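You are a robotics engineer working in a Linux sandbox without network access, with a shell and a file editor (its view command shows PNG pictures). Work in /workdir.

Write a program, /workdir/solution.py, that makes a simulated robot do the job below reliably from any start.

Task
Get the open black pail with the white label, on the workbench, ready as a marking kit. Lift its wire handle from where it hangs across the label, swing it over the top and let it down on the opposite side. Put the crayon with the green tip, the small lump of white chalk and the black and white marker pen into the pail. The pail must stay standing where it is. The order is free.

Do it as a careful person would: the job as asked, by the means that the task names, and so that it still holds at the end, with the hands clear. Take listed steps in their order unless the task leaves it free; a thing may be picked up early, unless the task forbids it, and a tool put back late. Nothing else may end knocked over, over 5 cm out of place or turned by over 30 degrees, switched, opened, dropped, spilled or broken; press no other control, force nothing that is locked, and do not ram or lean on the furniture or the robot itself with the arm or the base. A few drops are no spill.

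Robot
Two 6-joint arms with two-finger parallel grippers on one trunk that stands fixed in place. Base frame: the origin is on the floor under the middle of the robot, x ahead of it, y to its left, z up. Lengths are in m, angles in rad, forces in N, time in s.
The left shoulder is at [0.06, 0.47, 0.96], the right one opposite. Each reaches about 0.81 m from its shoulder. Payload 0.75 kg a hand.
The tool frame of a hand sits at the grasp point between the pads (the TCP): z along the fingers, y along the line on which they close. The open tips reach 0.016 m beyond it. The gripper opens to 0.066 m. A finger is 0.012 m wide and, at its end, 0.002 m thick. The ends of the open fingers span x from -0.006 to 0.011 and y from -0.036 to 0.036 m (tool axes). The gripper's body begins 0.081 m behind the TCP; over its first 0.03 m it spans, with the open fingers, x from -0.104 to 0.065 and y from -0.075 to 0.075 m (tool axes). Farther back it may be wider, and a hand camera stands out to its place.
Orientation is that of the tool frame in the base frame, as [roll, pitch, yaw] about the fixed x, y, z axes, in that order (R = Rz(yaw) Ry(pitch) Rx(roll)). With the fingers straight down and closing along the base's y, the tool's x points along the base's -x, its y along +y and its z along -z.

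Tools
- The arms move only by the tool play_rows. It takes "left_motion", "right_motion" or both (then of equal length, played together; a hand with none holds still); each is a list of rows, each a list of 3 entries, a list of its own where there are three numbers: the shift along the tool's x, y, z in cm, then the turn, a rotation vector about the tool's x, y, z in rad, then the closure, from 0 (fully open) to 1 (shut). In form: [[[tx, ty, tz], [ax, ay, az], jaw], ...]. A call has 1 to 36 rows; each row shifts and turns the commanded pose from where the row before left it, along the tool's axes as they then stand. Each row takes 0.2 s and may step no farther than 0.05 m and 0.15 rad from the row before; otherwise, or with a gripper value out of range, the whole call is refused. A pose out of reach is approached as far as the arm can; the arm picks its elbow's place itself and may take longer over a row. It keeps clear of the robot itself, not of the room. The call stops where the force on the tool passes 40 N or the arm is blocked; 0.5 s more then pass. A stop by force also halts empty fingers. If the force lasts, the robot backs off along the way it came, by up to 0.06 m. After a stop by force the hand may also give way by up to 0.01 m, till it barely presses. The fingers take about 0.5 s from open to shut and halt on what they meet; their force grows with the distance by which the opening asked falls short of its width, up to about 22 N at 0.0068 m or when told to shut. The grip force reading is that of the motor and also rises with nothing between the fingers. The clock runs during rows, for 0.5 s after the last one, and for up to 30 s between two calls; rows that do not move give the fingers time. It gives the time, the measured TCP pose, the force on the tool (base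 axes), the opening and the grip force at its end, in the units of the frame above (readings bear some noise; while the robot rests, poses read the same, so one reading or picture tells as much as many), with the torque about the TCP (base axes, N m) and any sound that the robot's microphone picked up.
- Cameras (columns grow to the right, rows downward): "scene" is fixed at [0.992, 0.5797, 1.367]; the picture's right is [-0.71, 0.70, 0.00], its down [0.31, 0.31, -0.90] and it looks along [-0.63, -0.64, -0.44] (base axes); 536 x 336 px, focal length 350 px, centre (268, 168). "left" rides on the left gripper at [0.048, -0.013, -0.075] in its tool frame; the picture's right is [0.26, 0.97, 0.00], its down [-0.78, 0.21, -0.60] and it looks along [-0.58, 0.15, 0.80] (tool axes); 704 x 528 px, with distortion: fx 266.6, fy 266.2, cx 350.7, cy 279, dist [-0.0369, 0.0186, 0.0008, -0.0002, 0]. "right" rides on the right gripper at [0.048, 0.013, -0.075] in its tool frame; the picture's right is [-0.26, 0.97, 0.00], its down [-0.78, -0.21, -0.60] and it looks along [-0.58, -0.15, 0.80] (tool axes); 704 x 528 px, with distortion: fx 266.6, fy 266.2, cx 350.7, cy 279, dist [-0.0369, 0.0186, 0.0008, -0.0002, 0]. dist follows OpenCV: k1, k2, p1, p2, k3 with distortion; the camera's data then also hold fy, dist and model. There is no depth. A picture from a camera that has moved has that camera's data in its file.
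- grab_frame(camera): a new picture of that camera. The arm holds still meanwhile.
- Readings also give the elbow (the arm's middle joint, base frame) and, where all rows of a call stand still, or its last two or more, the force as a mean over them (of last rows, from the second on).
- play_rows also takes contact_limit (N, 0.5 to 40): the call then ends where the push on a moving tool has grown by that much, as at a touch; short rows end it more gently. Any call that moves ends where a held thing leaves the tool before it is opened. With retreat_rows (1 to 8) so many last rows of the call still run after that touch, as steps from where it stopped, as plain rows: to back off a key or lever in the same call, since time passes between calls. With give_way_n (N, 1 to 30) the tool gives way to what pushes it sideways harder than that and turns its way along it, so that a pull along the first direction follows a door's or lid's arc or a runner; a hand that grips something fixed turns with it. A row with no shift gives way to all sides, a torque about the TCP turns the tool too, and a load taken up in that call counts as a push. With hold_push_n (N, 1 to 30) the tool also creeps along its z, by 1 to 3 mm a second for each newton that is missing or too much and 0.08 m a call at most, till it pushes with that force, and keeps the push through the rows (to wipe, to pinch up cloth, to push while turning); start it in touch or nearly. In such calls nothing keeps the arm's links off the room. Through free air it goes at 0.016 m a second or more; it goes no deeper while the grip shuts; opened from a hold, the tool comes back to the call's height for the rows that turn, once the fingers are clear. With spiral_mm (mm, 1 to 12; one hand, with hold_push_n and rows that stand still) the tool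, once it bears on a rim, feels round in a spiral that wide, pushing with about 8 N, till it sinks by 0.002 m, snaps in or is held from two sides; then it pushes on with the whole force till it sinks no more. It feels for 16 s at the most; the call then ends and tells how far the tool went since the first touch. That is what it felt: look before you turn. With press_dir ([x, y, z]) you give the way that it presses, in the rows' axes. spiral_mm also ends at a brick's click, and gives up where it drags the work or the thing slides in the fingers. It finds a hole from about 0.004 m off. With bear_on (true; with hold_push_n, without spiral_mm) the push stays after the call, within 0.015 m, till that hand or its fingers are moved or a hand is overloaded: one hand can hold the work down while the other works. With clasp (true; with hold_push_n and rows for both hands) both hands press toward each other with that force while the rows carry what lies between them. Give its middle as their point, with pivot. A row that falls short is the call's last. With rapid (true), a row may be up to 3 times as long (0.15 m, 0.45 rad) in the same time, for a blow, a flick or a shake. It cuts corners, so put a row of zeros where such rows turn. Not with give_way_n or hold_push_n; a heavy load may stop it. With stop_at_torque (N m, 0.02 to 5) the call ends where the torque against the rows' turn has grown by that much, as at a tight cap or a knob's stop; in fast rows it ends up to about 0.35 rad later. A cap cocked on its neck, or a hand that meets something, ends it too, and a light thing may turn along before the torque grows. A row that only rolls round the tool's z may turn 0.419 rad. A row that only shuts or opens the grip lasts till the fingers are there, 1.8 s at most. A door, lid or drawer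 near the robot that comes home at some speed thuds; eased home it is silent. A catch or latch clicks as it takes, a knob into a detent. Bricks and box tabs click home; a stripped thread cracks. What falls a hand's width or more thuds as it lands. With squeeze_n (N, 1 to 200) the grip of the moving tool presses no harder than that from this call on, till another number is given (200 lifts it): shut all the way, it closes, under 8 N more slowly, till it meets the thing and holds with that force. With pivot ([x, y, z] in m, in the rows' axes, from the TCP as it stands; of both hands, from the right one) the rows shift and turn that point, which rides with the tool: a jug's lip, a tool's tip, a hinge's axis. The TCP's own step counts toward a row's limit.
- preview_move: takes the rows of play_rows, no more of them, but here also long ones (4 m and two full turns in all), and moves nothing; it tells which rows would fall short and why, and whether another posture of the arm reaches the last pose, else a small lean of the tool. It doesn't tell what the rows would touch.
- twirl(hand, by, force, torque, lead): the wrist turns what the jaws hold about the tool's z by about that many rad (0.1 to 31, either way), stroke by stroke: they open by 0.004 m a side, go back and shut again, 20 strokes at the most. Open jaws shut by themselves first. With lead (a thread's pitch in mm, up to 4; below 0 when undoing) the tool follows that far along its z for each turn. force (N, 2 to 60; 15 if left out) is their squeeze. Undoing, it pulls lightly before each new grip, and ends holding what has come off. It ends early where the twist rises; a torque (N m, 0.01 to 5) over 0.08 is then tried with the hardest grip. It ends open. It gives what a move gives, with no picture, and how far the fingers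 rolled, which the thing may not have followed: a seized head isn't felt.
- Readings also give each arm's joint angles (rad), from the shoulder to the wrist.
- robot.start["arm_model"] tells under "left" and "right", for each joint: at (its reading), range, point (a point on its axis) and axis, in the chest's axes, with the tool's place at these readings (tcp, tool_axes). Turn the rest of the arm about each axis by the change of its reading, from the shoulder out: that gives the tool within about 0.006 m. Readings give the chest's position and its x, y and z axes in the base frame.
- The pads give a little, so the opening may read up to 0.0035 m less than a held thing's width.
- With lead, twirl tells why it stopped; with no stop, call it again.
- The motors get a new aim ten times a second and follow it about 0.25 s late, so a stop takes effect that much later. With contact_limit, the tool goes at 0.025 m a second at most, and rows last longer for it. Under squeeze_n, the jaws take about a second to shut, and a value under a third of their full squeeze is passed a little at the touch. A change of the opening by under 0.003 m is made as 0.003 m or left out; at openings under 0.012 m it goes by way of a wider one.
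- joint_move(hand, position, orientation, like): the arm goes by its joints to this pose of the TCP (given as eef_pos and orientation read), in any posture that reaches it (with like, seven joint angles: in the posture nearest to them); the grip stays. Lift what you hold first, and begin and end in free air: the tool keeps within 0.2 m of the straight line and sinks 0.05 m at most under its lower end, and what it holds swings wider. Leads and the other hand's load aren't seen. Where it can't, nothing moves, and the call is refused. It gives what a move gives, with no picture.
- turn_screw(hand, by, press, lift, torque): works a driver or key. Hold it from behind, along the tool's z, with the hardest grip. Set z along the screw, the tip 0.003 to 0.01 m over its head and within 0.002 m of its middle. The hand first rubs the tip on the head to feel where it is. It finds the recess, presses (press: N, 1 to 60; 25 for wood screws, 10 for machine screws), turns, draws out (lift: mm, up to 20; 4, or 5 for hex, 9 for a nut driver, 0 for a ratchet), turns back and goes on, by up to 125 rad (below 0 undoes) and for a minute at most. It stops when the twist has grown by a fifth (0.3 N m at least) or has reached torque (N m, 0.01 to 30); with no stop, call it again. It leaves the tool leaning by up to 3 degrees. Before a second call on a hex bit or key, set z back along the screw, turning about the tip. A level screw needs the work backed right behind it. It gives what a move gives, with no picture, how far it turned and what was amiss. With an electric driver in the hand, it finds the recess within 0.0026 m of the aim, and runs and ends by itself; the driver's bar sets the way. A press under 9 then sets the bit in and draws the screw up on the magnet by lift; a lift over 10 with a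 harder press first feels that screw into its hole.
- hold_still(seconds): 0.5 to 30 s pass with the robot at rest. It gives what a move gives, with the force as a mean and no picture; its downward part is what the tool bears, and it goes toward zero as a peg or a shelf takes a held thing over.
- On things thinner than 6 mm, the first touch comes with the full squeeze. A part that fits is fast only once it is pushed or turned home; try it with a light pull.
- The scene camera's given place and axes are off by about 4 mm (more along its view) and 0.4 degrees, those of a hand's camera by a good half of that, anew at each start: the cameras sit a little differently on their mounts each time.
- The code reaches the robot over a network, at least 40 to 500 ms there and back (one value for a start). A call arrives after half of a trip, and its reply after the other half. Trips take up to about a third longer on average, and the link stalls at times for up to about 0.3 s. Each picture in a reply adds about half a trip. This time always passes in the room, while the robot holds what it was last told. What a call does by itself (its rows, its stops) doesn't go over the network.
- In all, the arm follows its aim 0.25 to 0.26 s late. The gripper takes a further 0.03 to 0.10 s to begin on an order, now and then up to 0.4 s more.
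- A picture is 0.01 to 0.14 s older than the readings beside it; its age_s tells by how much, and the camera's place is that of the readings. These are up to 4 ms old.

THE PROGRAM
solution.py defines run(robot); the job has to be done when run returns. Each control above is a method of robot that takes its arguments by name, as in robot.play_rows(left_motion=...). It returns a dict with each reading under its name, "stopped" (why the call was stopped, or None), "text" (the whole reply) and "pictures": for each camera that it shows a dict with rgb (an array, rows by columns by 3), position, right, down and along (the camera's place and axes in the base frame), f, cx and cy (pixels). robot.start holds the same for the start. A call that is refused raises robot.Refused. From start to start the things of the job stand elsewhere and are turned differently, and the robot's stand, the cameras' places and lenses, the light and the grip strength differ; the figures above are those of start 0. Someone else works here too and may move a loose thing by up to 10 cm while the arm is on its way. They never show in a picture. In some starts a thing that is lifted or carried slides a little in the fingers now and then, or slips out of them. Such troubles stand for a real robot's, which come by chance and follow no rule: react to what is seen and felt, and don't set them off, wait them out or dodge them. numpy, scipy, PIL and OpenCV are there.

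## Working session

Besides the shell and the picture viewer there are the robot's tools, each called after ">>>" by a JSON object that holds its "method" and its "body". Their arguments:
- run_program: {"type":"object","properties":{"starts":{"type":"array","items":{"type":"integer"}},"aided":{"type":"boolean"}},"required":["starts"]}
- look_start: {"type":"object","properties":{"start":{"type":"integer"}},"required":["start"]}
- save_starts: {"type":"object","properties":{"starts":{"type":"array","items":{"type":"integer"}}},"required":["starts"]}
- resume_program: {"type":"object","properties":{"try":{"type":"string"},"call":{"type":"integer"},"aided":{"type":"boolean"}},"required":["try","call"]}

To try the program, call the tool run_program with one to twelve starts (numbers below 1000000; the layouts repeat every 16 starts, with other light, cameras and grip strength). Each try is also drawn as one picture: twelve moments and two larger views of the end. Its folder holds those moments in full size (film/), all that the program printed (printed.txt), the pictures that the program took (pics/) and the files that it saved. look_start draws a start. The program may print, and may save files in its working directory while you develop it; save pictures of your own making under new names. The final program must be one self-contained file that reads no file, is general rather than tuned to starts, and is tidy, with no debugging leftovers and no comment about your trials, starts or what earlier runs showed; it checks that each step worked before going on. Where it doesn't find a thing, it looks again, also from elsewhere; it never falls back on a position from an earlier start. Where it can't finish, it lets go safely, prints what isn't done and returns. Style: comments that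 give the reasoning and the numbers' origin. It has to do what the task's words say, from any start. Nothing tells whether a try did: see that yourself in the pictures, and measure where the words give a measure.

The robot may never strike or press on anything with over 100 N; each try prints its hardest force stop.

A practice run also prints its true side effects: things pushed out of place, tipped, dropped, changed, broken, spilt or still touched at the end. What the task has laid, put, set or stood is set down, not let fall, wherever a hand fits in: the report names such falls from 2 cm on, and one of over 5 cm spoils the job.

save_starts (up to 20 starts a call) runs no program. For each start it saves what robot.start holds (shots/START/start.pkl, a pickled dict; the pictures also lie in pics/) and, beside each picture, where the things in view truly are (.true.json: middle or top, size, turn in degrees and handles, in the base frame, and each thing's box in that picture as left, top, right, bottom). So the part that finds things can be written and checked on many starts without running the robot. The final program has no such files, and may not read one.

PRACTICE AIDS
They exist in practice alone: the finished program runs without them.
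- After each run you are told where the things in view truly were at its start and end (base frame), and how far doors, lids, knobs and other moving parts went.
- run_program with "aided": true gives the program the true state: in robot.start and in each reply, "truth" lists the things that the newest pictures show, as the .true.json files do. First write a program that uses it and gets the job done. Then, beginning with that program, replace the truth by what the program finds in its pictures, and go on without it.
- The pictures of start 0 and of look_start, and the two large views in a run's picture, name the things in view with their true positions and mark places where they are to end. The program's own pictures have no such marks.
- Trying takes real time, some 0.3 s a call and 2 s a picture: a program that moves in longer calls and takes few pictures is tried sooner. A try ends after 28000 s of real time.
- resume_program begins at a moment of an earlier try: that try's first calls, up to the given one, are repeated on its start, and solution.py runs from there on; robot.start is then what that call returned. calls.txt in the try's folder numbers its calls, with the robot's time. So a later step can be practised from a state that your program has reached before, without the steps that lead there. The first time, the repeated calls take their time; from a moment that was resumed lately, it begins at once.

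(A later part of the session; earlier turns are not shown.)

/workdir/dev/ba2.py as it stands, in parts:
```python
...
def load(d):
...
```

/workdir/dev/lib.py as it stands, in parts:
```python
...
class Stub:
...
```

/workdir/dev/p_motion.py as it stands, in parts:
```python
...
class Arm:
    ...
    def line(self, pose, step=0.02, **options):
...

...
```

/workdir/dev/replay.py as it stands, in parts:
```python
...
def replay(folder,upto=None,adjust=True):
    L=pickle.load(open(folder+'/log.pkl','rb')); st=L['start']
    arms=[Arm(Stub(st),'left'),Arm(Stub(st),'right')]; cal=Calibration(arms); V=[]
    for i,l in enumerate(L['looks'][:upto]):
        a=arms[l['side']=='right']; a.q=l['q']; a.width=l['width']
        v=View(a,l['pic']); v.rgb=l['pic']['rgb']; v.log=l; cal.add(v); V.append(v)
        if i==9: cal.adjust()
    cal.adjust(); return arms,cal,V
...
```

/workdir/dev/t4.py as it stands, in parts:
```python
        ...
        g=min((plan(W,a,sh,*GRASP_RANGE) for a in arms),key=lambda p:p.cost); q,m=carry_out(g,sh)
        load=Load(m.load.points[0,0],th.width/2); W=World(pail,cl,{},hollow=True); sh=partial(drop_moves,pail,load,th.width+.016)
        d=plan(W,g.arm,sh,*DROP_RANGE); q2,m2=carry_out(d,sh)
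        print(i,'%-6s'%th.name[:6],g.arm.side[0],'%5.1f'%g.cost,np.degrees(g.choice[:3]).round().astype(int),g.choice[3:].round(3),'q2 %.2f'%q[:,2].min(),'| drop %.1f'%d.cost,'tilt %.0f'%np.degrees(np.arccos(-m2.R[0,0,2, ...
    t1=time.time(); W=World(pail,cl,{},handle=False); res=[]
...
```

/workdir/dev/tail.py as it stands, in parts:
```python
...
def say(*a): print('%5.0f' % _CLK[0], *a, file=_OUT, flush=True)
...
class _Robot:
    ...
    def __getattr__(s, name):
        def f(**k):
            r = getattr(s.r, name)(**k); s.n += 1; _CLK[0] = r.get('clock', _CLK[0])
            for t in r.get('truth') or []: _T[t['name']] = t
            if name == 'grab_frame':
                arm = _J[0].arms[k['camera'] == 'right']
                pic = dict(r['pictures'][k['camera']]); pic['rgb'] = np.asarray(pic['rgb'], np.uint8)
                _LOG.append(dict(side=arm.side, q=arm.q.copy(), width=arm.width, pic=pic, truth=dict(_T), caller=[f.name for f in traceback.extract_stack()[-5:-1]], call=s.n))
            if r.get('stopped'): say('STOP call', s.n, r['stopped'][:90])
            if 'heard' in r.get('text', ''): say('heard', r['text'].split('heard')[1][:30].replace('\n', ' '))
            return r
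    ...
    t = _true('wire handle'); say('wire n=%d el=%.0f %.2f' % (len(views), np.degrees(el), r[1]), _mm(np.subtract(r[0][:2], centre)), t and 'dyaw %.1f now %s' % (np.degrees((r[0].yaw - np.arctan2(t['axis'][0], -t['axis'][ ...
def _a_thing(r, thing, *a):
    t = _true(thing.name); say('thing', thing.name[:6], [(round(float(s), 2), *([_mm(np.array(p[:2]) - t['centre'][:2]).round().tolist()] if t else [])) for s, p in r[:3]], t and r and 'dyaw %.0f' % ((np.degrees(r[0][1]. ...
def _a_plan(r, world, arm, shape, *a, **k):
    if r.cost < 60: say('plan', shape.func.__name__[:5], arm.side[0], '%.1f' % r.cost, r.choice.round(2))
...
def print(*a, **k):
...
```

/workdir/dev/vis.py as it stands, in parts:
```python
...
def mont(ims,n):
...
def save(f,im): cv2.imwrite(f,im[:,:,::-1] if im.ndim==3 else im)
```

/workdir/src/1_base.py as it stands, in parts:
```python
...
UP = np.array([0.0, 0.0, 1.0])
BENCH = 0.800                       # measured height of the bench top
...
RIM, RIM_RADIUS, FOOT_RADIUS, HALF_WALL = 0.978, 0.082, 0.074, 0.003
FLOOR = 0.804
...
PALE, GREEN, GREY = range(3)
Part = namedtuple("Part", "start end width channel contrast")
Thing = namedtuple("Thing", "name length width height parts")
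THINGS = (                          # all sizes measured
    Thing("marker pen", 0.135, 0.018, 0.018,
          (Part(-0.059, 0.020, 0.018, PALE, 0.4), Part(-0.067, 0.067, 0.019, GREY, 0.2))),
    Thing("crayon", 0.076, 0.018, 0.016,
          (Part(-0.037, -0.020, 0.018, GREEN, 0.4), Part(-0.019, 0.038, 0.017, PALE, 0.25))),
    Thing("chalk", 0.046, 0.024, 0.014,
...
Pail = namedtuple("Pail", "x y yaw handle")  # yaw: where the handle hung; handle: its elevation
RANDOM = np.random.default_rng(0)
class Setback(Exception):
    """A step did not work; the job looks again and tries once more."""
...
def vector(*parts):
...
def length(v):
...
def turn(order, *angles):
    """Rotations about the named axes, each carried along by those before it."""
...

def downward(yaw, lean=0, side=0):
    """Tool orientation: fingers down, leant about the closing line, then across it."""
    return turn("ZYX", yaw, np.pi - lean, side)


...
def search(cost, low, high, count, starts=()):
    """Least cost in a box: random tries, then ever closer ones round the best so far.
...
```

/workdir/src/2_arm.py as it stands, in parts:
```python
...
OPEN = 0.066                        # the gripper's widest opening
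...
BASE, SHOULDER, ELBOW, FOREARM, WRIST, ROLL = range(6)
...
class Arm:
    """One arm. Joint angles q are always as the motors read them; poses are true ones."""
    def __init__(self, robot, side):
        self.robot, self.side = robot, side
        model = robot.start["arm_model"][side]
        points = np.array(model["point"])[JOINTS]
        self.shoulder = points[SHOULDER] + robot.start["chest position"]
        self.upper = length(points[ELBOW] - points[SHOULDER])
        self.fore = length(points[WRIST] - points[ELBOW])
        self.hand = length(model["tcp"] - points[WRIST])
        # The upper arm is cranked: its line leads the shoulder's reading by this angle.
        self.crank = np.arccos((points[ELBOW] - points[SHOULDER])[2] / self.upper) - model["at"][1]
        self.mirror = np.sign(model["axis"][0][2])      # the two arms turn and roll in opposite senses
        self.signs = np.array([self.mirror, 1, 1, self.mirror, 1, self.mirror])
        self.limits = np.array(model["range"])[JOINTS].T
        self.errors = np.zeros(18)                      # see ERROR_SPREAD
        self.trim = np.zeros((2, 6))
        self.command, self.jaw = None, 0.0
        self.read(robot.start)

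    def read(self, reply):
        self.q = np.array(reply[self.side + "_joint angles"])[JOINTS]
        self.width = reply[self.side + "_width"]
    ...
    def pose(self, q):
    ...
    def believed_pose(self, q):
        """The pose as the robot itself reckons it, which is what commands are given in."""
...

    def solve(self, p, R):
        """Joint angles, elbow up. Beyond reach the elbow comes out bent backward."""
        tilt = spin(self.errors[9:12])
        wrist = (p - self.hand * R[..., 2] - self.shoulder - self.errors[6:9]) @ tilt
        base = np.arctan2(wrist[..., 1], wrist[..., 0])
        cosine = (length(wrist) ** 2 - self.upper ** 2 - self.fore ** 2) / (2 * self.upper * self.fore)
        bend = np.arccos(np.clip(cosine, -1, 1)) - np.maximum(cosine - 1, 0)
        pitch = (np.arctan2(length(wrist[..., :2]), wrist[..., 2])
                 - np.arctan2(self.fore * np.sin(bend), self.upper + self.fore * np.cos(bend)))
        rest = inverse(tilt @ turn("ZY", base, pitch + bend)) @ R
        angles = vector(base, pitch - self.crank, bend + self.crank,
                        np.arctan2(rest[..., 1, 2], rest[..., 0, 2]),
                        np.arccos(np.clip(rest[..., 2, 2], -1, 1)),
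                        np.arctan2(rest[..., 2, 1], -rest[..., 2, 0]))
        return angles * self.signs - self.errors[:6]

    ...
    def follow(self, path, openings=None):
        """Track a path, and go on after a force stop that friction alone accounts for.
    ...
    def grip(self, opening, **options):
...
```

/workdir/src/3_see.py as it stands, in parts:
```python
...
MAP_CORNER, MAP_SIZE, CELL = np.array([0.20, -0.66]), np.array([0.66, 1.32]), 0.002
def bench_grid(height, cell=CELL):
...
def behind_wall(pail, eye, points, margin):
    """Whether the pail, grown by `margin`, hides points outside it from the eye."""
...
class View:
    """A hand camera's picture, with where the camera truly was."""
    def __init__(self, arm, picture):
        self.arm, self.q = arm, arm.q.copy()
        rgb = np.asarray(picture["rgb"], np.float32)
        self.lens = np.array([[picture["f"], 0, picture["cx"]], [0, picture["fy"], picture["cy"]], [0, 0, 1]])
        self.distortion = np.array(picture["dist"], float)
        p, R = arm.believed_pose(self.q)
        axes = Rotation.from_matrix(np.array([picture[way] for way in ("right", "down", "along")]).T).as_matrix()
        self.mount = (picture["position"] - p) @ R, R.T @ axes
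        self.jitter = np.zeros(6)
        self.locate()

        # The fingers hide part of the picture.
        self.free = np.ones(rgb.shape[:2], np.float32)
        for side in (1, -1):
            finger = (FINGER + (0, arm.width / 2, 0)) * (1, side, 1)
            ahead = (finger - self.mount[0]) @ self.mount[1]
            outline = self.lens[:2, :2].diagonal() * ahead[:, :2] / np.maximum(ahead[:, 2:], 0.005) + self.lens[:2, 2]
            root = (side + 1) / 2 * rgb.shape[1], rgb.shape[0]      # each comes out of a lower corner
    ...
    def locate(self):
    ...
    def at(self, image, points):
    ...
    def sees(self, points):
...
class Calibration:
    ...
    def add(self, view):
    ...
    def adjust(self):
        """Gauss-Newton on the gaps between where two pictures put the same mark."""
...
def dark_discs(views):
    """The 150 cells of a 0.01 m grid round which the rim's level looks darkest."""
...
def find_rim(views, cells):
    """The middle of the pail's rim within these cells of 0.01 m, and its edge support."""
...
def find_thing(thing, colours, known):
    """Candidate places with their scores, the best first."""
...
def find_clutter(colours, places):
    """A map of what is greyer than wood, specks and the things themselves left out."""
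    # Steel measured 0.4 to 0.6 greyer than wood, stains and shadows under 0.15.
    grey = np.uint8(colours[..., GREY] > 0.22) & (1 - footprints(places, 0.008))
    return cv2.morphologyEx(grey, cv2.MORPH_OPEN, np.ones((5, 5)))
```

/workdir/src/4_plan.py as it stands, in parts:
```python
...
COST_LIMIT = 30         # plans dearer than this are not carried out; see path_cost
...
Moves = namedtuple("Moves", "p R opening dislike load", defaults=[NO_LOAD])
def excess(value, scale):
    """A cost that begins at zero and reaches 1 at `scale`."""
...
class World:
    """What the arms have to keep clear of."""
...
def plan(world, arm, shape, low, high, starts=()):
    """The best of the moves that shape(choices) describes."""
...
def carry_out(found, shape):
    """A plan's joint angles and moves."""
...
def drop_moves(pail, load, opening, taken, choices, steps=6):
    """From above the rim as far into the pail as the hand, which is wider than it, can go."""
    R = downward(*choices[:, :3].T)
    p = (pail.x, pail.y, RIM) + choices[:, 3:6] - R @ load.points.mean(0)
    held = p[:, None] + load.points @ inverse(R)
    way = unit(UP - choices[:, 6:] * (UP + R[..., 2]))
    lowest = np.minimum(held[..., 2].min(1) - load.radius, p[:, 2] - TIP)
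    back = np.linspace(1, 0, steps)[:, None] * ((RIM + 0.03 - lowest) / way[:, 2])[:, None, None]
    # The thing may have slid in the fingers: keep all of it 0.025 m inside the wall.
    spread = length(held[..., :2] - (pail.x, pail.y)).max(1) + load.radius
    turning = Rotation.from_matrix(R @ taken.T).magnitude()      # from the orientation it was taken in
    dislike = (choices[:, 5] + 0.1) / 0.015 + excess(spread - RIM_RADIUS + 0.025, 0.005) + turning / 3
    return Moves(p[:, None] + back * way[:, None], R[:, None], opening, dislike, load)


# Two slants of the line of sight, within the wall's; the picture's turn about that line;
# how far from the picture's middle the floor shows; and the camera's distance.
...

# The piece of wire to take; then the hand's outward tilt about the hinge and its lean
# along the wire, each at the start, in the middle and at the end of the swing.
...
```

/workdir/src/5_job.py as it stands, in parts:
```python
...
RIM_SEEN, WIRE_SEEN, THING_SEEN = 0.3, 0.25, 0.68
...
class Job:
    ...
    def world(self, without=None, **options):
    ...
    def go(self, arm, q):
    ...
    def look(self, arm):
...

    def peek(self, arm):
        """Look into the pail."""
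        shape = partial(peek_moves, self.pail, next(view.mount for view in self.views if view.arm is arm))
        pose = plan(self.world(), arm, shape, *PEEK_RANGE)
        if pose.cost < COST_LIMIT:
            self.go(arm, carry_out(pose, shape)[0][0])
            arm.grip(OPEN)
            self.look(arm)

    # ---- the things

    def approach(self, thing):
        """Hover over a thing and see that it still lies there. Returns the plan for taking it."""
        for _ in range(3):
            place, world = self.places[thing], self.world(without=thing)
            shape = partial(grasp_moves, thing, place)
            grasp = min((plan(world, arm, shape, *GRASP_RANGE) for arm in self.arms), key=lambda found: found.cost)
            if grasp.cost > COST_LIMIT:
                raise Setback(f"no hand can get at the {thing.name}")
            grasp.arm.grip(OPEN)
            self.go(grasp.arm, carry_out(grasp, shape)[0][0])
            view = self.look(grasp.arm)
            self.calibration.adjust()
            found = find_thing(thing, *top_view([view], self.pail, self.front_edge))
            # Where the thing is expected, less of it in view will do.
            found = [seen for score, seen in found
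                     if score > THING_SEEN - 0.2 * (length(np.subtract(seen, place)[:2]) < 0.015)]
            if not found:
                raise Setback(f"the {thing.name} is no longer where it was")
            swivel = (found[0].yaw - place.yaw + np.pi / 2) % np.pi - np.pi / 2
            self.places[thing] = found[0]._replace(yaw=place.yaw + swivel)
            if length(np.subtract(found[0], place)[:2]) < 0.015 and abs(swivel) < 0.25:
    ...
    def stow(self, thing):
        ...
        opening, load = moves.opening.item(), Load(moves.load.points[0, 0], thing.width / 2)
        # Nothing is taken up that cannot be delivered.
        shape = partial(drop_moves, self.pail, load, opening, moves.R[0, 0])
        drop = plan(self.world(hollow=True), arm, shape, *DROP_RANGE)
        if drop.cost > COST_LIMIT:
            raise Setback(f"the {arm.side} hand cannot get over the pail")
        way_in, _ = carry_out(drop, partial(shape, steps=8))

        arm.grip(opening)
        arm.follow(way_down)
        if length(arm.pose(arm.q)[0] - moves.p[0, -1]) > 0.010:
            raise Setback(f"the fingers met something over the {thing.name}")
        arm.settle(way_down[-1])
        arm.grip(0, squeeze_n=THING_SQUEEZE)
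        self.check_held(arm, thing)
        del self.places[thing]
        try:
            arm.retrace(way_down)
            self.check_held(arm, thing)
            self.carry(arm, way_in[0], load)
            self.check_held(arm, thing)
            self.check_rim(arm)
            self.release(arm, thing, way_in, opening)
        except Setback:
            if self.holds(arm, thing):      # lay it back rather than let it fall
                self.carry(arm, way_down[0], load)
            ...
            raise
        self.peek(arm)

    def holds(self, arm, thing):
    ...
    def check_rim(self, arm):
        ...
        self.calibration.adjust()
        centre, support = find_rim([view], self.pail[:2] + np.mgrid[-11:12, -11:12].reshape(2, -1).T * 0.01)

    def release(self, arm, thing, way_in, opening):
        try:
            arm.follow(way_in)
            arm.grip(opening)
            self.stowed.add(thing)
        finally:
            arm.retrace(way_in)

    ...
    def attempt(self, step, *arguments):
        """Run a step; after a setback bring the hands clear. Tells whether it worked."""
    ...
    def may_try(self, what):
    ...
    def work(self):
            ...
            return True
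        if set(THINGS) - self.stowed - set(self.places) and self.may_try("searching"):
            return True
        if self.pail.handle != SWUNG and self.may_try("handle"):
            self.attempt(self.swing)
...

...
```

```bash
cd /workdir && python3 - <<'E'
s=open('src/2_arm.py').read()
a="""        self.crank = np.arccos((points[ELBOW] - points[SHOULDER])[2] / self.upper) - model["at"][1]
"""
b="""        line = points[ELBOW] - points[SHOULDER]
        self.crank = np.arctan2(np.cross(UP, line) @ model["axis"][1], line[2]) - model["at"][1]
"""
assert a in s; open('src/2_arm.py','w').write(s.replace(a,b))
E
cat > dev/v6.py <<'E'
exec(open('/workdir/dev/lib.py').read())
for i in range(16):
    st=pickle.load(open(f'shots/{i}/start.pkl','rb')); o=[]
    for h in('left','right'):
        a=Arm(Stub(st),h); p,R=a.believed_pose(a.q)
        o+=['%.3f %.4f %.4f %.4f'%(a.crank,a.upper,a.fore,a.hand),'err %.1f'%(1e3*length(p-st[h+'_eef_pos'])),p.round(2)]
    print(i,*o,a.q[1].round(2),a.shoulder.round(3))
E
python3 dev/v6.py
```

```text
0 0.196 0.3059 0.3000 0.1998 err 0.5 [0.27 0.12 1.17] 0.196 0.3059 0.3000 0.1997 err 0.2 [ 0.27 -0.12  1.16] 0.29 [ 0.06 -0.47  0.96]
1 0.196 0.3058 0.3000 0.1997 err 0.4 [0.29 0.2  1.17] 0.196 0.3059 0.3000 0.1998 err 0.6 [ 0.3  -0.47  1.16] -0.34 [ 0.06 -0.47  0.96]
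2 0.196 0.3059 0.2999 0.1997 err 0.4 [0.31 0.17 1.16] 0.196 0.3059 0.3000 0.1998 err 0.5 [ 0.27 -0.1   1.16] 0.4 [ 0.06 -0.47  0.96]
3 0.196 0.3058 0.3000 0.1998 err 0.7 [0.28 0.08 1.16] 0.196 0.3058 0.3001 0.1998 err 0.3 [ 0.26 -0.12  1.16] 0.26 [ 0.06 -0.47  0.96]
4 0.196 0.3058 0.3000 0.1998 err 0.4 [0.27 0.11 1.16] 0.196 0.3059 0.3000 0.1997 err 0.2 [ 0.3  -0.47  1.16] -0.34 [ 0.06 -0.47  0.96]
5 0.196 0.3058 0.3000 0.1997 err 0.8 [0.27 0.1  1.17] 0.196 0.3059 0.2999 0.1997 err 0.9 [ 0.3  -0.2   1.17] 0.09 [ 0.06 -0.47  0.96]
6 0.196 0.3059 0.3000 0.1997 err 0.2 [0.27 0.12 1.16] 0.196 0.3058 0.3000 0.1997 err 0.1 [ 0.28 -0.09  1.16] 0.5 [ 0.06 -0.47  0.96]
7 0.196 0.3059 0.2999 0.1997 err 0.4 [0.27 0.11 1.16] 0.196 0.3058 0.3001 0.1998 err 0.4 [ 0.27 -0.11  1.16] 0.35 [ 0.06 -0.47  0.96]
8 0.196 0.3058 0.3000 0.1997 err 0.4 [0.28 0.22 1.17] 0.196 0.3059 0.3000 0.1997 err 0.3 [ 0.3  -0.47  1.16] -0.34 [ 0.06 -0.47  0.96]
9 0.196 0.3058 0.3000 0.1997 err 0.6 [0.27 0.1  1.16] 0.196 0.3059 0.3000 0.1998 err 0.5 [ 0.26 -0.13  1.16] 0.22 [ 0.06 -0.47  0.96]
10 0.196 0.3058 0.3000 0.1997 err 0.4 [0.27 0.1  1.16] 0.196 0.3058 0.3001 0.1998 err 0.3 [ 0.28 -0.08  1.16] 0.52 [ 0.06 -0.47  0.96]
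11 0.196 0.3059 0.2999 0.1997 err 0.5 [0.27 0.11 1.16] 0.196 0.3059 0.3000 0.1998 err 0.8 [ 0.25 -0.14  1.17] 0.18 [ 0.06 -0.47  0.96]
12 0.196 0.3059 0.3000 0.1997 err 0.4 [0.26 0.13 1.16] 0.196 0.3058 0.3000 0.1997 err 0.1 [ 0.3  -0.47  1.16] -0.34 [ 0.06 -0.47  0.96]
13 0.196 0.3058 0.3000 0.1997 err 0.3 [0.28 0.09 1.16] 0.196 0.3059 0.3000 0.1997 err 0.3 [ 0.27 -0.1   1.16] 0.36 [ 0.06 -0.47  0.96]
14 0.196 0.3059 0.3000 0.1997 err 0.7 [0.27 0.12 1.16] 0.196 0.3059 0.2999 0.1997 err 0.3 [ 0.3  -0.18  1.16] 0.14 [ 0.06 -0.47  0.96]
15 0.196 0.3058 0.3000 0.1997 err 0.5 [0.27 0.12 1.17] 0.196 0.3058 0.3000 0.1997 err 0.5 [ 0.27 -0.1   1.16] 0.37 [ 0.06 -0.47  0.96]
```

```bash
cd /workdir && grep -v -e '^ *File' -e '\^\^' runs/017_start3/out.txt | sed -n 28,62p | cut -c1-150; for s in 0 3 5 6; do grep -e 'rim n=1 ' -e 'plan peek' runs/017_start$s/out.txt | awk '{printf "%s %s | ", $3,$4=="l"||$4=="r"?$5:$4}'; echo; done
cat > dev/v7.py <<'E'
exec(open('/workdir/dev/replay.py').read())
ims=[]
for d in sys.argv[1:]:
    L=pickle.load(open(d+'/log.pkl','rb'))
    ims+=[cv2.resize(l['pic']['rgb'][:420,110:590],None,fx=.65,fy=.65,interpolation=cv2.INTER_AREA) for l in L['looks'] if 'peek' in l['caller']]
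save('m.png',mont(ims,5))
E
python3 dev/v7.py runs/017_start{0,1,3,4,5,6}
```

```text
  140   follow release call 55 miss [-2.  -1.1 -5.6] 1.0deg w 0.0173
  144   follow retrace call 57 miss [0.7 0.2 6.8] 0.6deg w 0.0545
  144 plan peek_ r 0.0 [ 0.   -0.   -0.56  0.04  0.34]
  151 plan grasp r 0.3 [-0.02  0.3   0.02 -0.99  0.02]
  161 thing chalk [(0.85, [2.0, 1.0]), (0.49, [157.0, 222.0]), (0.44, [74.0, -19.0])] dyaw -2
  161 plan grasp r 0.3 [-0.01  0.3   0.01 -1.    0.02]
  161 plan drop_ r 4.9 [ 0.65  0.4  -0.15  0.    0.02 -0.03  0.96]
  166   follow stow call 65 miss [ 0.3 -0.6  0. ] 0.4deg w 0.0602
  170   grip 0.0010
  170 PRINT Setback: the chalk is not between the fingers.
  175   follow let_go call 69 miss [0.3 1.  0.9] 0.4deg w 0.0209
  241 rim n=10 0.62 vs truth [5.6 0.4] vs last [ 1.7 -1.2]
  241 wire n=10 el=-26 0.45 [-2.   1.1] dyaw 0.1 now -0.0
  241 wire n=10 el=144 0.16 [-0.7  0.4] dyaw 29.4 now -0.0
  241 thing marker [(0.36, [275.0, -278.0]), (0.36, [275.0, -278.0]), (0.34, [-16.0, -664.0])] dyaw -9
  241 thing crayon [(0.38, [26.0, -606.0]), (0.22, [309.0, -311.0]), (0.21, [-27.0, -588.0])] dyaw 18
  241 thing chalk [(0.89, [3.0, 0.0]), (0.55, [127.0, 121.0]), (0.51, [140.0, 546.0])] dyaw -3
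  241 survey edge 0.380 [13, 14] [-0.1 -0.2 -0.1  0.  -1.1 -1.1] [-0.5  0.   0.1  1.4 -1.3  0.7] [ 0.3 -0.2 -3.7] [-1.2  2.1 -1.4] call 96
  241 plan grasp r 0.1 [-3.13  0.17 -0.01  0.42  0.02]
  252 thing chalk [(0.89, [3.0, 0.0]), (0.62, [140.0, 146.0]), (0.56, [221.0, 184.0])] dyaw -4
  252 plan grasp r 0.1 [-3.13  0.16 -0.01  0.66  0.02]
  252 plan drop_ r 5.4 [ 0.93  0.46 -0.08 -0.    0.01 -0.02  0.69]
  258   follow stow call 101 miss [-0.4  0.5  0.6] 0.3deg w 0.0600
  261   grip 0.0221
  264   follow retrace call 103 miss [ 0.2 -0.8 -0.3] 0.3deg w 0.0221
  268 rim n=1 0.24 vs truth [ 4.  -0.8] vs last [ 0.4 -2.3]
  272   follow release call 106 miss [-1.   0.5 -1.5] 0.3deg w 0.0221
  276   follow retrace call 108 miss [-0.6  0.  -1.8] 0.4deg w 0.0602
  276 plan peek_ r 0.0 [ 0.    0.   -0.46 -0.11  0.31]
  348 rim n=10 0.66 vs truth [5.8 0.4] vs last [ 2.2 -1.1]
  348 wire n=10 el=-26 0.46 [-2.   1.2] dyaw -0.3 now -0.0
  348 wire n=10 el=144 0.13 [ 0.1 -0.9] dyaw 26.7 now -0.0
  348 thing marker [(0.35, [-50.0, -642.0]), (0.34, [276.0, -279.0]), (0.34, [278.0, 218.0])] dyaw -38
  348 thing crayon [(0.31, [25.0, -606.0]), (0.23, [-61.0, -668.0]), (0.2, [279.0, 370.0])] dyaw 12
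  348 thing chalk [(0.53, [214.0, -43.0]), (0.47, [377.0, -206.0]), (0.43, [370.0, 412.0])] dyaw 29
n=1 0.26 | peek_ 0.0 | n=1 0.26 | peek_ 0.6 | 
n=1 0.25 | peek_ 0.0 | n=1 0.26 | peek_ 0.0 | n=1 0.24 | peek_ 0.0 | 
n=1 0.27 | peek_ 0.0 | n=1 0.20 | peek_ 0.0 | n=1 0.22 | peek_ 0.0 | 
n=1 0.28 | peek_ 0.0 | n=1 0.26 | peek_ 0.0 | n=1 0.30 | peek_ 0.0 | 
```

View /workdir/m.png

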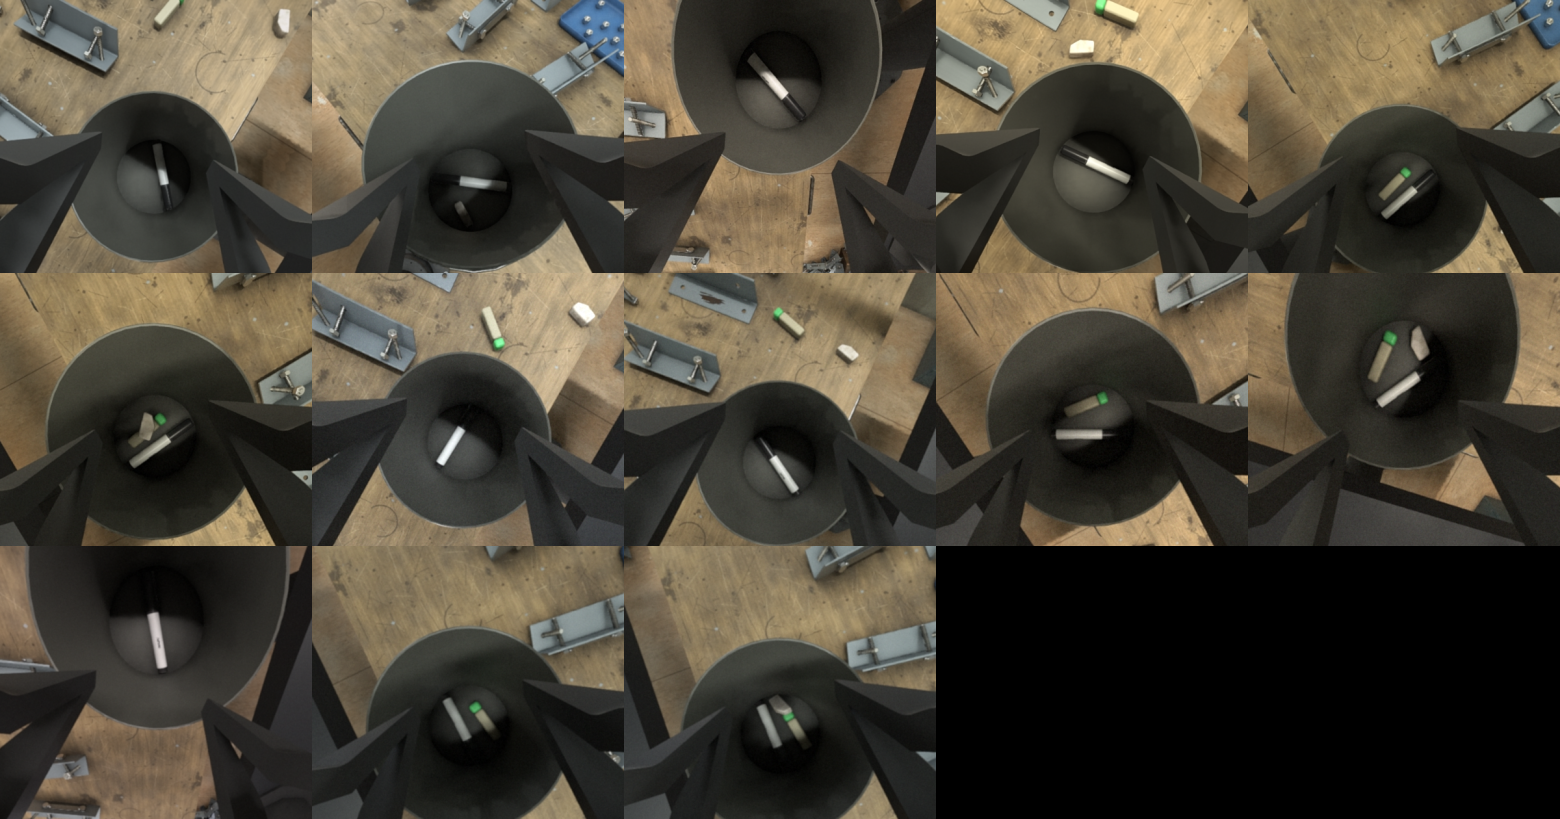

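```bash
cd /workdir && cat > dev/v8.py <<'E'
exec(open('/workdir/dev/replay.py').read())
import copy
ims=[]
for d in sys.argv[1:]:
    L=pickle.load(open(d+'/log.pkl','rb')); last={}
    for i,l in enumerate(L['looks']):
        for n,t in l['truth'].items():
            if any(k in n for k in('chalk','crayon','marker','primer')):
                c=np.array(t['centre'])
                if n in last and length(c-last[n])>.004 and abs(c[2]-last[n][2])<.003: print(d[-7:],'moved',n,i,l['caller'][-2],(c-last[n]).round(3))
                last[n]=c
    arms,cal,V=replay(d,10); c,s=find_rim(V,dark_discs(V)); out=[]
    for l in L['looks']:
        if 'peek' not in l['caller']: continue
        a=arms[l['side']=='right']; a.q=l['q']; a.width=l['width']; v=View(a,l['pic'])
        g=np.mgrid[-50:51,-50:51].transpose(1,2,0)*CELL; P=vector(c[0]+g[...,0],c[1]+g[...,1],FLOOR+.012)
        col=v.at(v.colours,P); b=(col[...,PALE]+np.maximum(col[...,GREEN],0)*0).astype(np.float32)
        th=cv2.morphologyEx(b,cv2.MORPH_TOPHAT,cv2.getStructuringElement(cv2.MORPH_ELLIPSE,(17,17)))
        m=(th>.3)&(length(g)<.075)&v.sees(P)
        out.append('%.1f'%(m.sum()*.04)); ims.append(np.hstack([np.clip(60*(b+3),0,255),np.clip(th*200,0,255),m*255]).astype(np.uint8))
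    print(d,out)
save('m.png',mont(ims,4))
E
python3 dev/v8.py runs/017_start{0,1,3,4,5,6}
```

```text
_start0 moved marker pen 26 peek [ 0.021  0.019 -0.002]
runs/017_start0 ['22.0', '29.1']
_start1 moved marking crayon 58 survey [0.016 0.004 0.   ]
runs/017_start1 ['25.6']
_start3 moved lump of chalk 17 survey [-0.055  0.025  0.   ]
runs/017_start3 ['23.4', '39.2', '49.5']
runs/017_start4 ['18.0']
_start5 moved marker pen 15 peek [-0.008 -0.015 -0.002]
_start5 moved marker pen 18 peek [-0.002 -0.004  0.   ]
runs/017_start5 ['20.1', '36.7', '50.3']
_start6 moved marker pen 15 peek [-0.015 -0.001 -0.001]
runs/017_start6 ['17.6', '30.4', '40.7']
```

View /workdir/m.png

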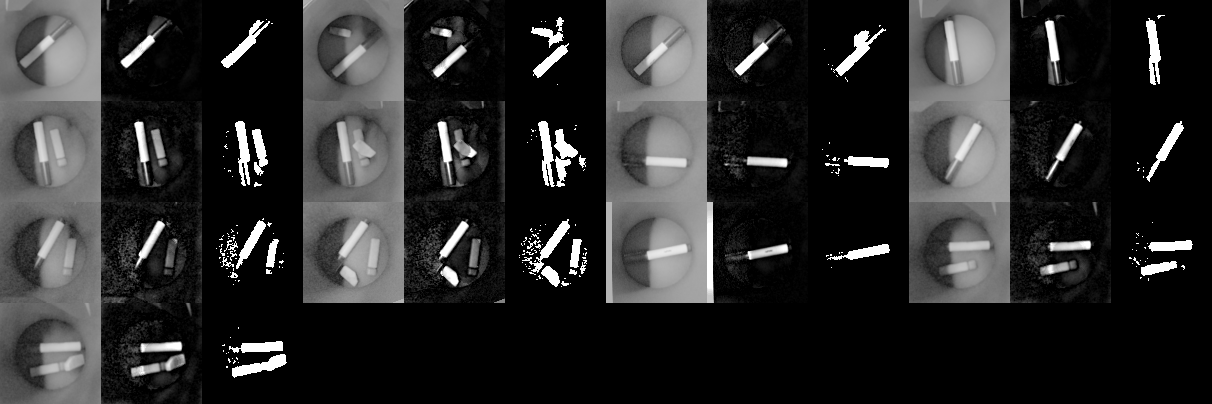

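```bash
cd /workdir && cat >> src/3_see.py <<'E'
def score_in_pail(thing, view, pail):
    """How well a thing's first part shows on the pail's floor, whose grey hides the others."""
    grid = bench_grid(FLOOR + 0.012)
    known = view.sees(grid) & (length(grid[..., :2] - pail[:2]) < RIM_RADIUS)
    found = find_thing(thing._replace(parts=thing.parts[:1]), view.at(view.colours, grid), np.float32(known))
    return found[0][0] if found else 0


E
python3 - <<'E'
s=open('/workdir/src/3_see.py').read()
s=s.replace("((5, 5)))\n\n\ndef score_in","((5, 5)))\n\n\ndef score_in").replace("((5, 5)))\n\ndef score_in","((5, 5)))\n\n\ndef score_in").rstrip('\n')+'\n\n\n'
open('/workdir/src/3_see.py','w').write(s)
E
cat > dev/v8.py <<'E'
exec(open('/workdir/dev/replay.py').read())
for d in sys.argv[1:]:
    L=pickle.load(open(d+'/log.pkl','rb'))
    arms,cal,V=replay(d,10); c,s=find_rim(V,dark_discs(V)); out=[]
    for l in L['looks']:
        if 'peek' not in l['caller']: continue
        a=arms[l['side']=='right']; a.q=l['q']; a.width=l['width']; v=View(a,l['pic'])
        out.append(' '.join('%.2f'%score_in_pail(t,v,Pail(*c,0,0)) for t in THINGS))
    print(d,out)
E
python3 dev/v8.py runs/017_start{0,1,3,4,5,6}
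```

```text
runs/017_start0 ['0.99 0.00 0.85', '0.99 0.00 0.89']
runs/017_start1 ['1.00 0.00 0.90']
runs/017_start3 ['0.99 0.00 0.84', '0.99 0.89 0.81', '0.99 0.90 0.92']
runs/017_start4 ['0.99 0.00 0.61']
runs/017_start5 ['0.99 0.00 0.73', '0.99 0.91 0.72', '0.99 0.91 0.97']
runs/017_start6 ['0.99 0.00 0.59', '0.99 0.90 0.90', '0.99 0.76 0.93']
```

```bash
cd /workdir && cat > dev/ed.py <<'E'
def sub(f,a,b):
    f='/workdir/src/'+f; s=open(f).read(); assert s.count(a)==1,(f,s.count(a),a); open(f,'w').write(s.replace(a,b))
def between(f,a,b,new):
    f='/workdir/src/'+f; s=open(f).read(); i=s.index(a); j=s.index(b,i); open(f,'w').write(s[:i]+new+s[j:])
E
python3 - <<'E'
exec(open('/workdir/dev/ed.py').read())
between('1_base.py','THINGS = (','Place = ','''THINGS = (                          # all sizes measured; small ones first, see score_in_pail
    Thing("chalk", 0.046, 0.024, 0.014,
          (Part(-0.021, 0.021, 0.022, PALE, 0.3), Part(-0.021, 0.021, 0.022, GREY, 0.17))),
    Thing("crayon", 0.076, 0.018, 0.016,
          (Part(-0.037, -0.020, 0.018, GREEN, 0.4), Part(-0.019, 0.038, 0.017, PALE, 0.25))),
    Thing("marker pen", 0.135, 0.018, 0.018,
          (Part(-0.059, 0.020, 0.018, PALE, 0.4), Part(-0.067, 0.067, 0.019, GREY, 0.2))),
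)
''')
sub('1_base.py','''def downward(yaw''','''def angle_between(R, other):
    return np.arccos(np.clip(((R * other).sum((-1, -2)) - 1) / 2, -1, 1))


def downward(yaw''')
sub('2_arm.py','''        self.read(robot.start)

''','''        self.read(robot.start)
        self.mount = self.camera_mount(robot.start["pictures"][side])

''')
sub('2_arm.py','''    def solve(self, p, R):''','''    def camera_mount(self, picture):
        """Place and axes of the camera in the tool frame, from a picture just taken."""
        p, R = self.believed_pose(self.q)
        axes = Rotation.from_matrix(np.array([picture[way] for way in ("right", "down", "along")]).T).as_matrix()
        return (picture["position"] - p) @ R, R.T @ axes

    def solve(self, p, R):''')
between('3_see.py','        p, R = arm.believed_pose(self.q)\n','        self.locate()','''        self.mount, self.jitter = arm.camera_mount(picture), np.zeros(6)
''')
sub('3_see.py','''    """How well a thing's first part shows on the pail's floor, whose grey hides the others."""
''','''    """How well a thing's first part shows on the pail's floor, whose grey hides the others.

    A stretch of a larger pale thing could pass for a smaller one, but not the other way round.
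    """
''')
sub('4_plan.py','''    turning = Rotation.from_matrix(R @ taken.T).magnitude()      # from the orientation it was taken in
    dislike = (choices[:, 5] + 0.1) / 0.015 + excess(spread - RIM_RADIUS + 0.025, 0.005) + turning / 3
''','''    dislike = ((choices[:, 5] + 0.1) / 0.015 + excess(spread - RIM_RADIUS + 0.025, 0.005)
               + angle_between(R, taken) / 3)
''')
between('4_plan.py','# Two slants of the line of sight','# The piece of wire to take','''# Two slants of the line of sight; the picture's turn about it; the target's angle below the
# picture's middle; the distance. A thing shows above the fingertips, and at 0.7 rad its height
# blurs its outline by as much as its width. The pail's floor fits between the open fingers.
CLOSE_UP_RANGE = (-0.7, -0.7, -np.pi, -0.6, 0.18), (0.7, 0.7, np.pi, -0.35, 0.32)
PEEK_RANGE = (-0.15, -0.15, -np.pi, -0.55, 0.31), (0.15, 0.15, np.pi, 0.05, 0.36)


def sight_moves(target, mount, like, pail, choices):
    """A pose, oriented about as `like`, whose camera looks down on the target past the pail, if any."""
    sight = turn("XY", choices[:, 0], choices[:, 1])
    R = sight @ turn("ZX", choices[:, 2], np.pi + choices[:, 3]) @ mount[1].T
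    eye = target + choices[:, 4:] * sight[..., 2]
    dislike = ((choices[:, :2] / 0.3) ** 2).sum(1) + angle_between(R, like) + choices[:, 4] / 0.1
    if pail:
        dislike += 10 * behind_wall(pail, eye, target, 0.015)
    return Moves((eye - R @ mount[0])[:, None].repeat(2, 1), R[:, None], OPEN, dislike)


''')
between('5_job.py','    def peek(self, arm):','    # ---- the things','''    def look_down(self, arm, target, like, choices, past=None):
        shape = partial(sight_moves, target, arm.mount, like, past)
        sight = plan(self.world(), arm, shape, *choices)
        if sight.cost > COST_LIMIT:
            raise Setback(f"the {arm.side} hand finds no place to look from")
        arm.grip(OPEN)
        self.go(arm, carry_out(sight, shape)[0][0])
        view = self.look(arm)
        self.calibration.adjust()
        return view

    def check_in_pail(self, arm, things, like):
        view = self.look_down(arm, vector(self.pail.x, self.pail.y, FLOOR), like, PEEK_RANGE)
        self.stowed |= {thing for thing in things if score_in_pail(thing, view, self.pail) > THING_SEEN}
        for thing in things:
            if thing not in self.stowed:
                raise Setback(f"the {thing.name} does not show in the pail")

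''')
sub('5_job.py','''            grasp.arm.grip(OPEN)
            self.go(grasp.arm, carry_out(grasp, shape)[0][0])
            view = self.look(grasp.arm)
            self.calibration.adjust()
''','''            view = self.look_down(grasp.arm, vector(place.x, place.y, BENCH), shape(grasp.choice[None]).R[0, 0],
                                  CLOSE_UP_RANGE, self.pail)
''')
sub('5_job.py','''"""Hover over a thing and see that it still lies there.''','''"""Look at a thing from close by, to see that it still lies there.''')
sub('5_job.py','''        arm.grip(opening)
        arm.follow(way_down)
        if''','''        arm.grip(opening)
        self.go(arm, way_down[0])
        arm.follow(way_down)
        if''')
sub('5_job.py','''        self.peek(arm)
''','''        self.check_in_pail(arm, [thing], arm.pose(arm.q)[1])
''')
sub('5_job.py','''.T * 0.01)

''','''.T * 0.01)
        # The hand hides half of the rim, and one picture places it to 4 mm.
        if support < RIM_SEEN / 2 or length(centre - self.pail[:2]) > 0.008:
            raise Setback("the pail is no longer where it was")

''')
sub('5_job.py','''            self.stowed.add(thing)
        finally''','''        finally''')
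sub('5_job.py','''            self.release(arm, thing, way_in, opening)''','''            self.release(arm, way_in, opening)''')
sub('5_job.py','''def release(self, arm, thing, way_in''','''def release(self, arm, way_in''')
sub('5_job.py','''        if set(THINGS) - self.stowed - set(self.places) and self.may_try("searching"):
            return True
''','''        missing = [thing for thing in THINGS if thing not in self.stowed and thing not in self.places]
        if missing and self.may_try("searching"):
            # It may have slipped into the pail. Each look is taken with another hand or turn of it.
            arm = self.arms[self.tries["searching"] % 2]
            if not self.attempt(self.check_in_pail, arm, missing, downward(RANDOM.uniform(-np.pi, np.pi))):
                return True
''')
s=open('/workdir/dev/tail.py').read()
s=s.replace("def _a_thing(r, thing, *a):\n","def _a_thing(r, thing, *a):\n    if len(thing.parts) == 1: return say('inpail', thing.name[:6], r and '%.2f' % r[0][0])\n")
s=s.replace("extract_stack()[-5:-1]","extract_stack()[-6:-1]")
open('/workdir/dev/tail.py','w').write(s)
s=open('/workdir/dev/replay.py').read()
s=s.replace("st=L['start']\n","st=L['start']; st['pictures']={h:next(l['pic'] for l in L['looks'] if l['side']==h) for h in('left','right')}\n")
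open('/workdir/dev/replay.py','w').write(s)
s=open('/workdir/dev/t4.py').read()
s=s.replace("th.width+.016)","th.width+.036,m.R[0,0])").replace("        print(i,'%-6s'","        v=plan(World(pail,cl,P),g.arm,partial(sight_moves,vector(pl.x,pl.y,BENCH),g.arm.mount,m.R[0,0],pail),*CLOSE_UP_RANGE); k=plan(World(pail,cl,P),g.arm,partial(sight_moves,vector(pail.x,pail.y,FLOOR),g.arm.mount,m2.R[0,0],None),*PEEK_RANGE)\n        print('  sight %.1f'%v.cost,v.choice.round(2),'peek %.1f'%k.cost,end=' | ')\n        print(i,'%-6s'")
open('/workdir/dev/t4.py','w').write(s)
E
./build.sh -d; python3 dev/t4.py 0 1 9 15 | cut -c1-190; python3 -m pyflakes solution.py 2>&1 | head
```

```text
1321 solution.py
  sight 1.8 [ 0.03  0.01 -2.79 -0.6   0.18] peek 6.2 | 0 chalk  r   0.0 [180   0   0] [0.008 0.018] q2 1.64 | drop 7.5 tilt 49 [-11. -11.   5.] q2 0.89
  sight 2.2 [ 0.07 -0.08 -0.6  -0.35  0.18] peek 3.5 | 0 crayon r   1.7 [175 -36  -3] [-0.227  0.018] q2 0.87 | drop 6.8 tilt 48 [ 4. -6.  0.] q2 0.89
  sight 2.0 [-0.05 -0.04  0.97 -0.6   0.18] peek 3.4 | 0 marker l   0.1 [-179    9    0] [0.047 0.018] q2 1.66 | drop 6.3 tilt 33 [ -2. -15. -19.] q2 0.93
0 swing yaw -117 [5.0, 5.0, 128.6, 88.1] -1.5 [ 92  35 -21 -19 -12  -8] q2 0.87 gap 0.008 t 3.5 5.4
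  sight 4.4 [ 0.15 -0.13 -1.48 -0.37  0.18] peek 6.2 | 1 chalk  r   5.1 [168  51   8] [0.733 0.017] q2 0.84 | drop 6.5 tilt 48 [ 0. -5. -5.] q2 0.89
  sight 1.8 [-0.03  0.02 -0.47 -0.6   0.18] peek 3.6 | 1 crayon r   0.0 [180   0   0] [-0.001  0.018] q2 0.94 | drop 7.3 tilt 46 [ -6. -16.   4.] q2 0.89
  sight 1.9 [-0.04 -0.02  0.61 -0.57  0.18] peek 3.9 | 1 marker l   0.0 [-180    0    0] [0.    0.018] q2 1.20 | drop 6.2 tilt 33 [ -1.  -0. -12.] q2 1.42
1 swing yaw 154 [4.5, 5.0, 7.8, 7.3] 1.5 [94 46 26 28 17 13] q2 0.90 gap 0.008 t 3.7 5.5
  sight 3.1 [ 0.13 -0.02 -1.51 -0.6   0.19] peek 3.4 | 9 chalk  r   4.0 [168  25  10] [0.789 0.018] q2 0.87 | drop 4.4 tilt 29 [ 18.  25. -40.] q2 0.90
  sight 1.8 [-0.03 -0.01  0.28 -0.6   0.18] peek 3.1 | 9 crayon r   0.0 [180   0   0] [-0.001  0.018] q2 1.05 | drop 5.2 tilt 32 [ 22.   3. -31.] q2 0.89
  sight 1.8 [-0.01  0.02 -2.9  -0.5   0.18] peek 3.4 | 9 marker l   0.1 [-180   -8    1] [-0.018  0.018] q2 0.90 | drop 7.1 tilt 47 [-12.  -7.   1.] q2 0.97
9 swing yaw 61 [6.5, 4.7, 1085.3, 1239.2] 0.5 [82 29 44  8 23 33] q2 0.79 gap 0.009 t 3.7 5.9
  sight 1.8 [-0.02  0.03 -0.84 -0.59  0.18] peek 3.7 | 15 chalk  r   0.0 [180   0   0] [-0.004  0.018] q2 1.47 | drop 7.3 tilt 48 [-14. -12.   5.] q2 0.89
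  sight 2.2 [ 0.06 -0.15  1.48 -0.6   0.18] peek 6.1 | 15 crayon r   0.0 [-180    2    0] [0.004 0.018] q2 0.90 | drop 7.4 tilt 47 [-20. -15.   6.] q2 0.90
  sight 3.4 [-0.14  0.01 -2.07 -0.6   0.18] peek 3.2 | 15 marker l  10.4 [ 24  21 -11] [0.273 0.017] q2 0.79 | drop 6.0 tilt 24 [  3.  -6. -18.] q2 0.90
15 swing yaw 157 [4.8, 5.0, 8.4, 8.1] 1.5 [94 44 53 25 13  6] q2 0.82 gap 0.008 t 3.5 5.4
python3.13: No module named pyflakes
```

```bash
cd /workdir
cat > dev/sum.py <<'E'
import sys,re,numpy as np
for d in sys.argv[1:]:
    L=[l.rstrip() for l in open(d+'/out.txt')]; g=lambda p:[m.groups() if m.re.groups>1 else m.group(1) for l in L for m in [re.search(p,l)] if m]
    F=lambda x:' '.join(x)
    print('==',d.split('/')[-1],L[-1].strip())
    rim=g(r'rim n=1\d (\S+)'); print('  rim',rim and min(rim),'one',F(g(r'rim n=1 (\S+)')),'| wire',F('%s/%s:%s'%w for w in g(r'wire n=(\d+) el=(\S+) (\S+)')),'| inpail',F(g(r'inpail \S+ (\S+)')))
    tr,fa=[],[]
    for l in L:
        if ' thing ' in l:
            for s,x,y in re.findall(r'\((-?[\d.]+), \[(\S+), (\S+?)\]\)',l): (tr if np.hypot(float(x),float(y))<20 else fa).append(float(s))
            if not re.search(r'\[\S+, \S+\]\)',l): tr+=[float(x) for x in re.findall(r'\((-?[\d.]+),\)',l)]
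    tr=sorted(x for x in tr if x>.45)
    print('  things low',tr[:4],'false',sorted(fa)[-2:],'grips',F(g(r'grip (\S+)')),'| plans',F(a[:2]+h+c for a,h,c in g(r'plan (\S+) (\w) (\S+)') if float(c)>4 and a!='sight' or float(c)>7))
    big=[(w,m) for w,m in g(r'follow (\S+) call \d+ miss \[(.*?)\]') if np.linalg.norm([float(x) for x in m.split()])>6]
    if big: print('  miss',big)
    for l in L:
        if any(k in l for k in('PRINT','STOP','LOGERR','Error')): print('  ',l.strip()[:130])
E
```

```text
(no output)
```

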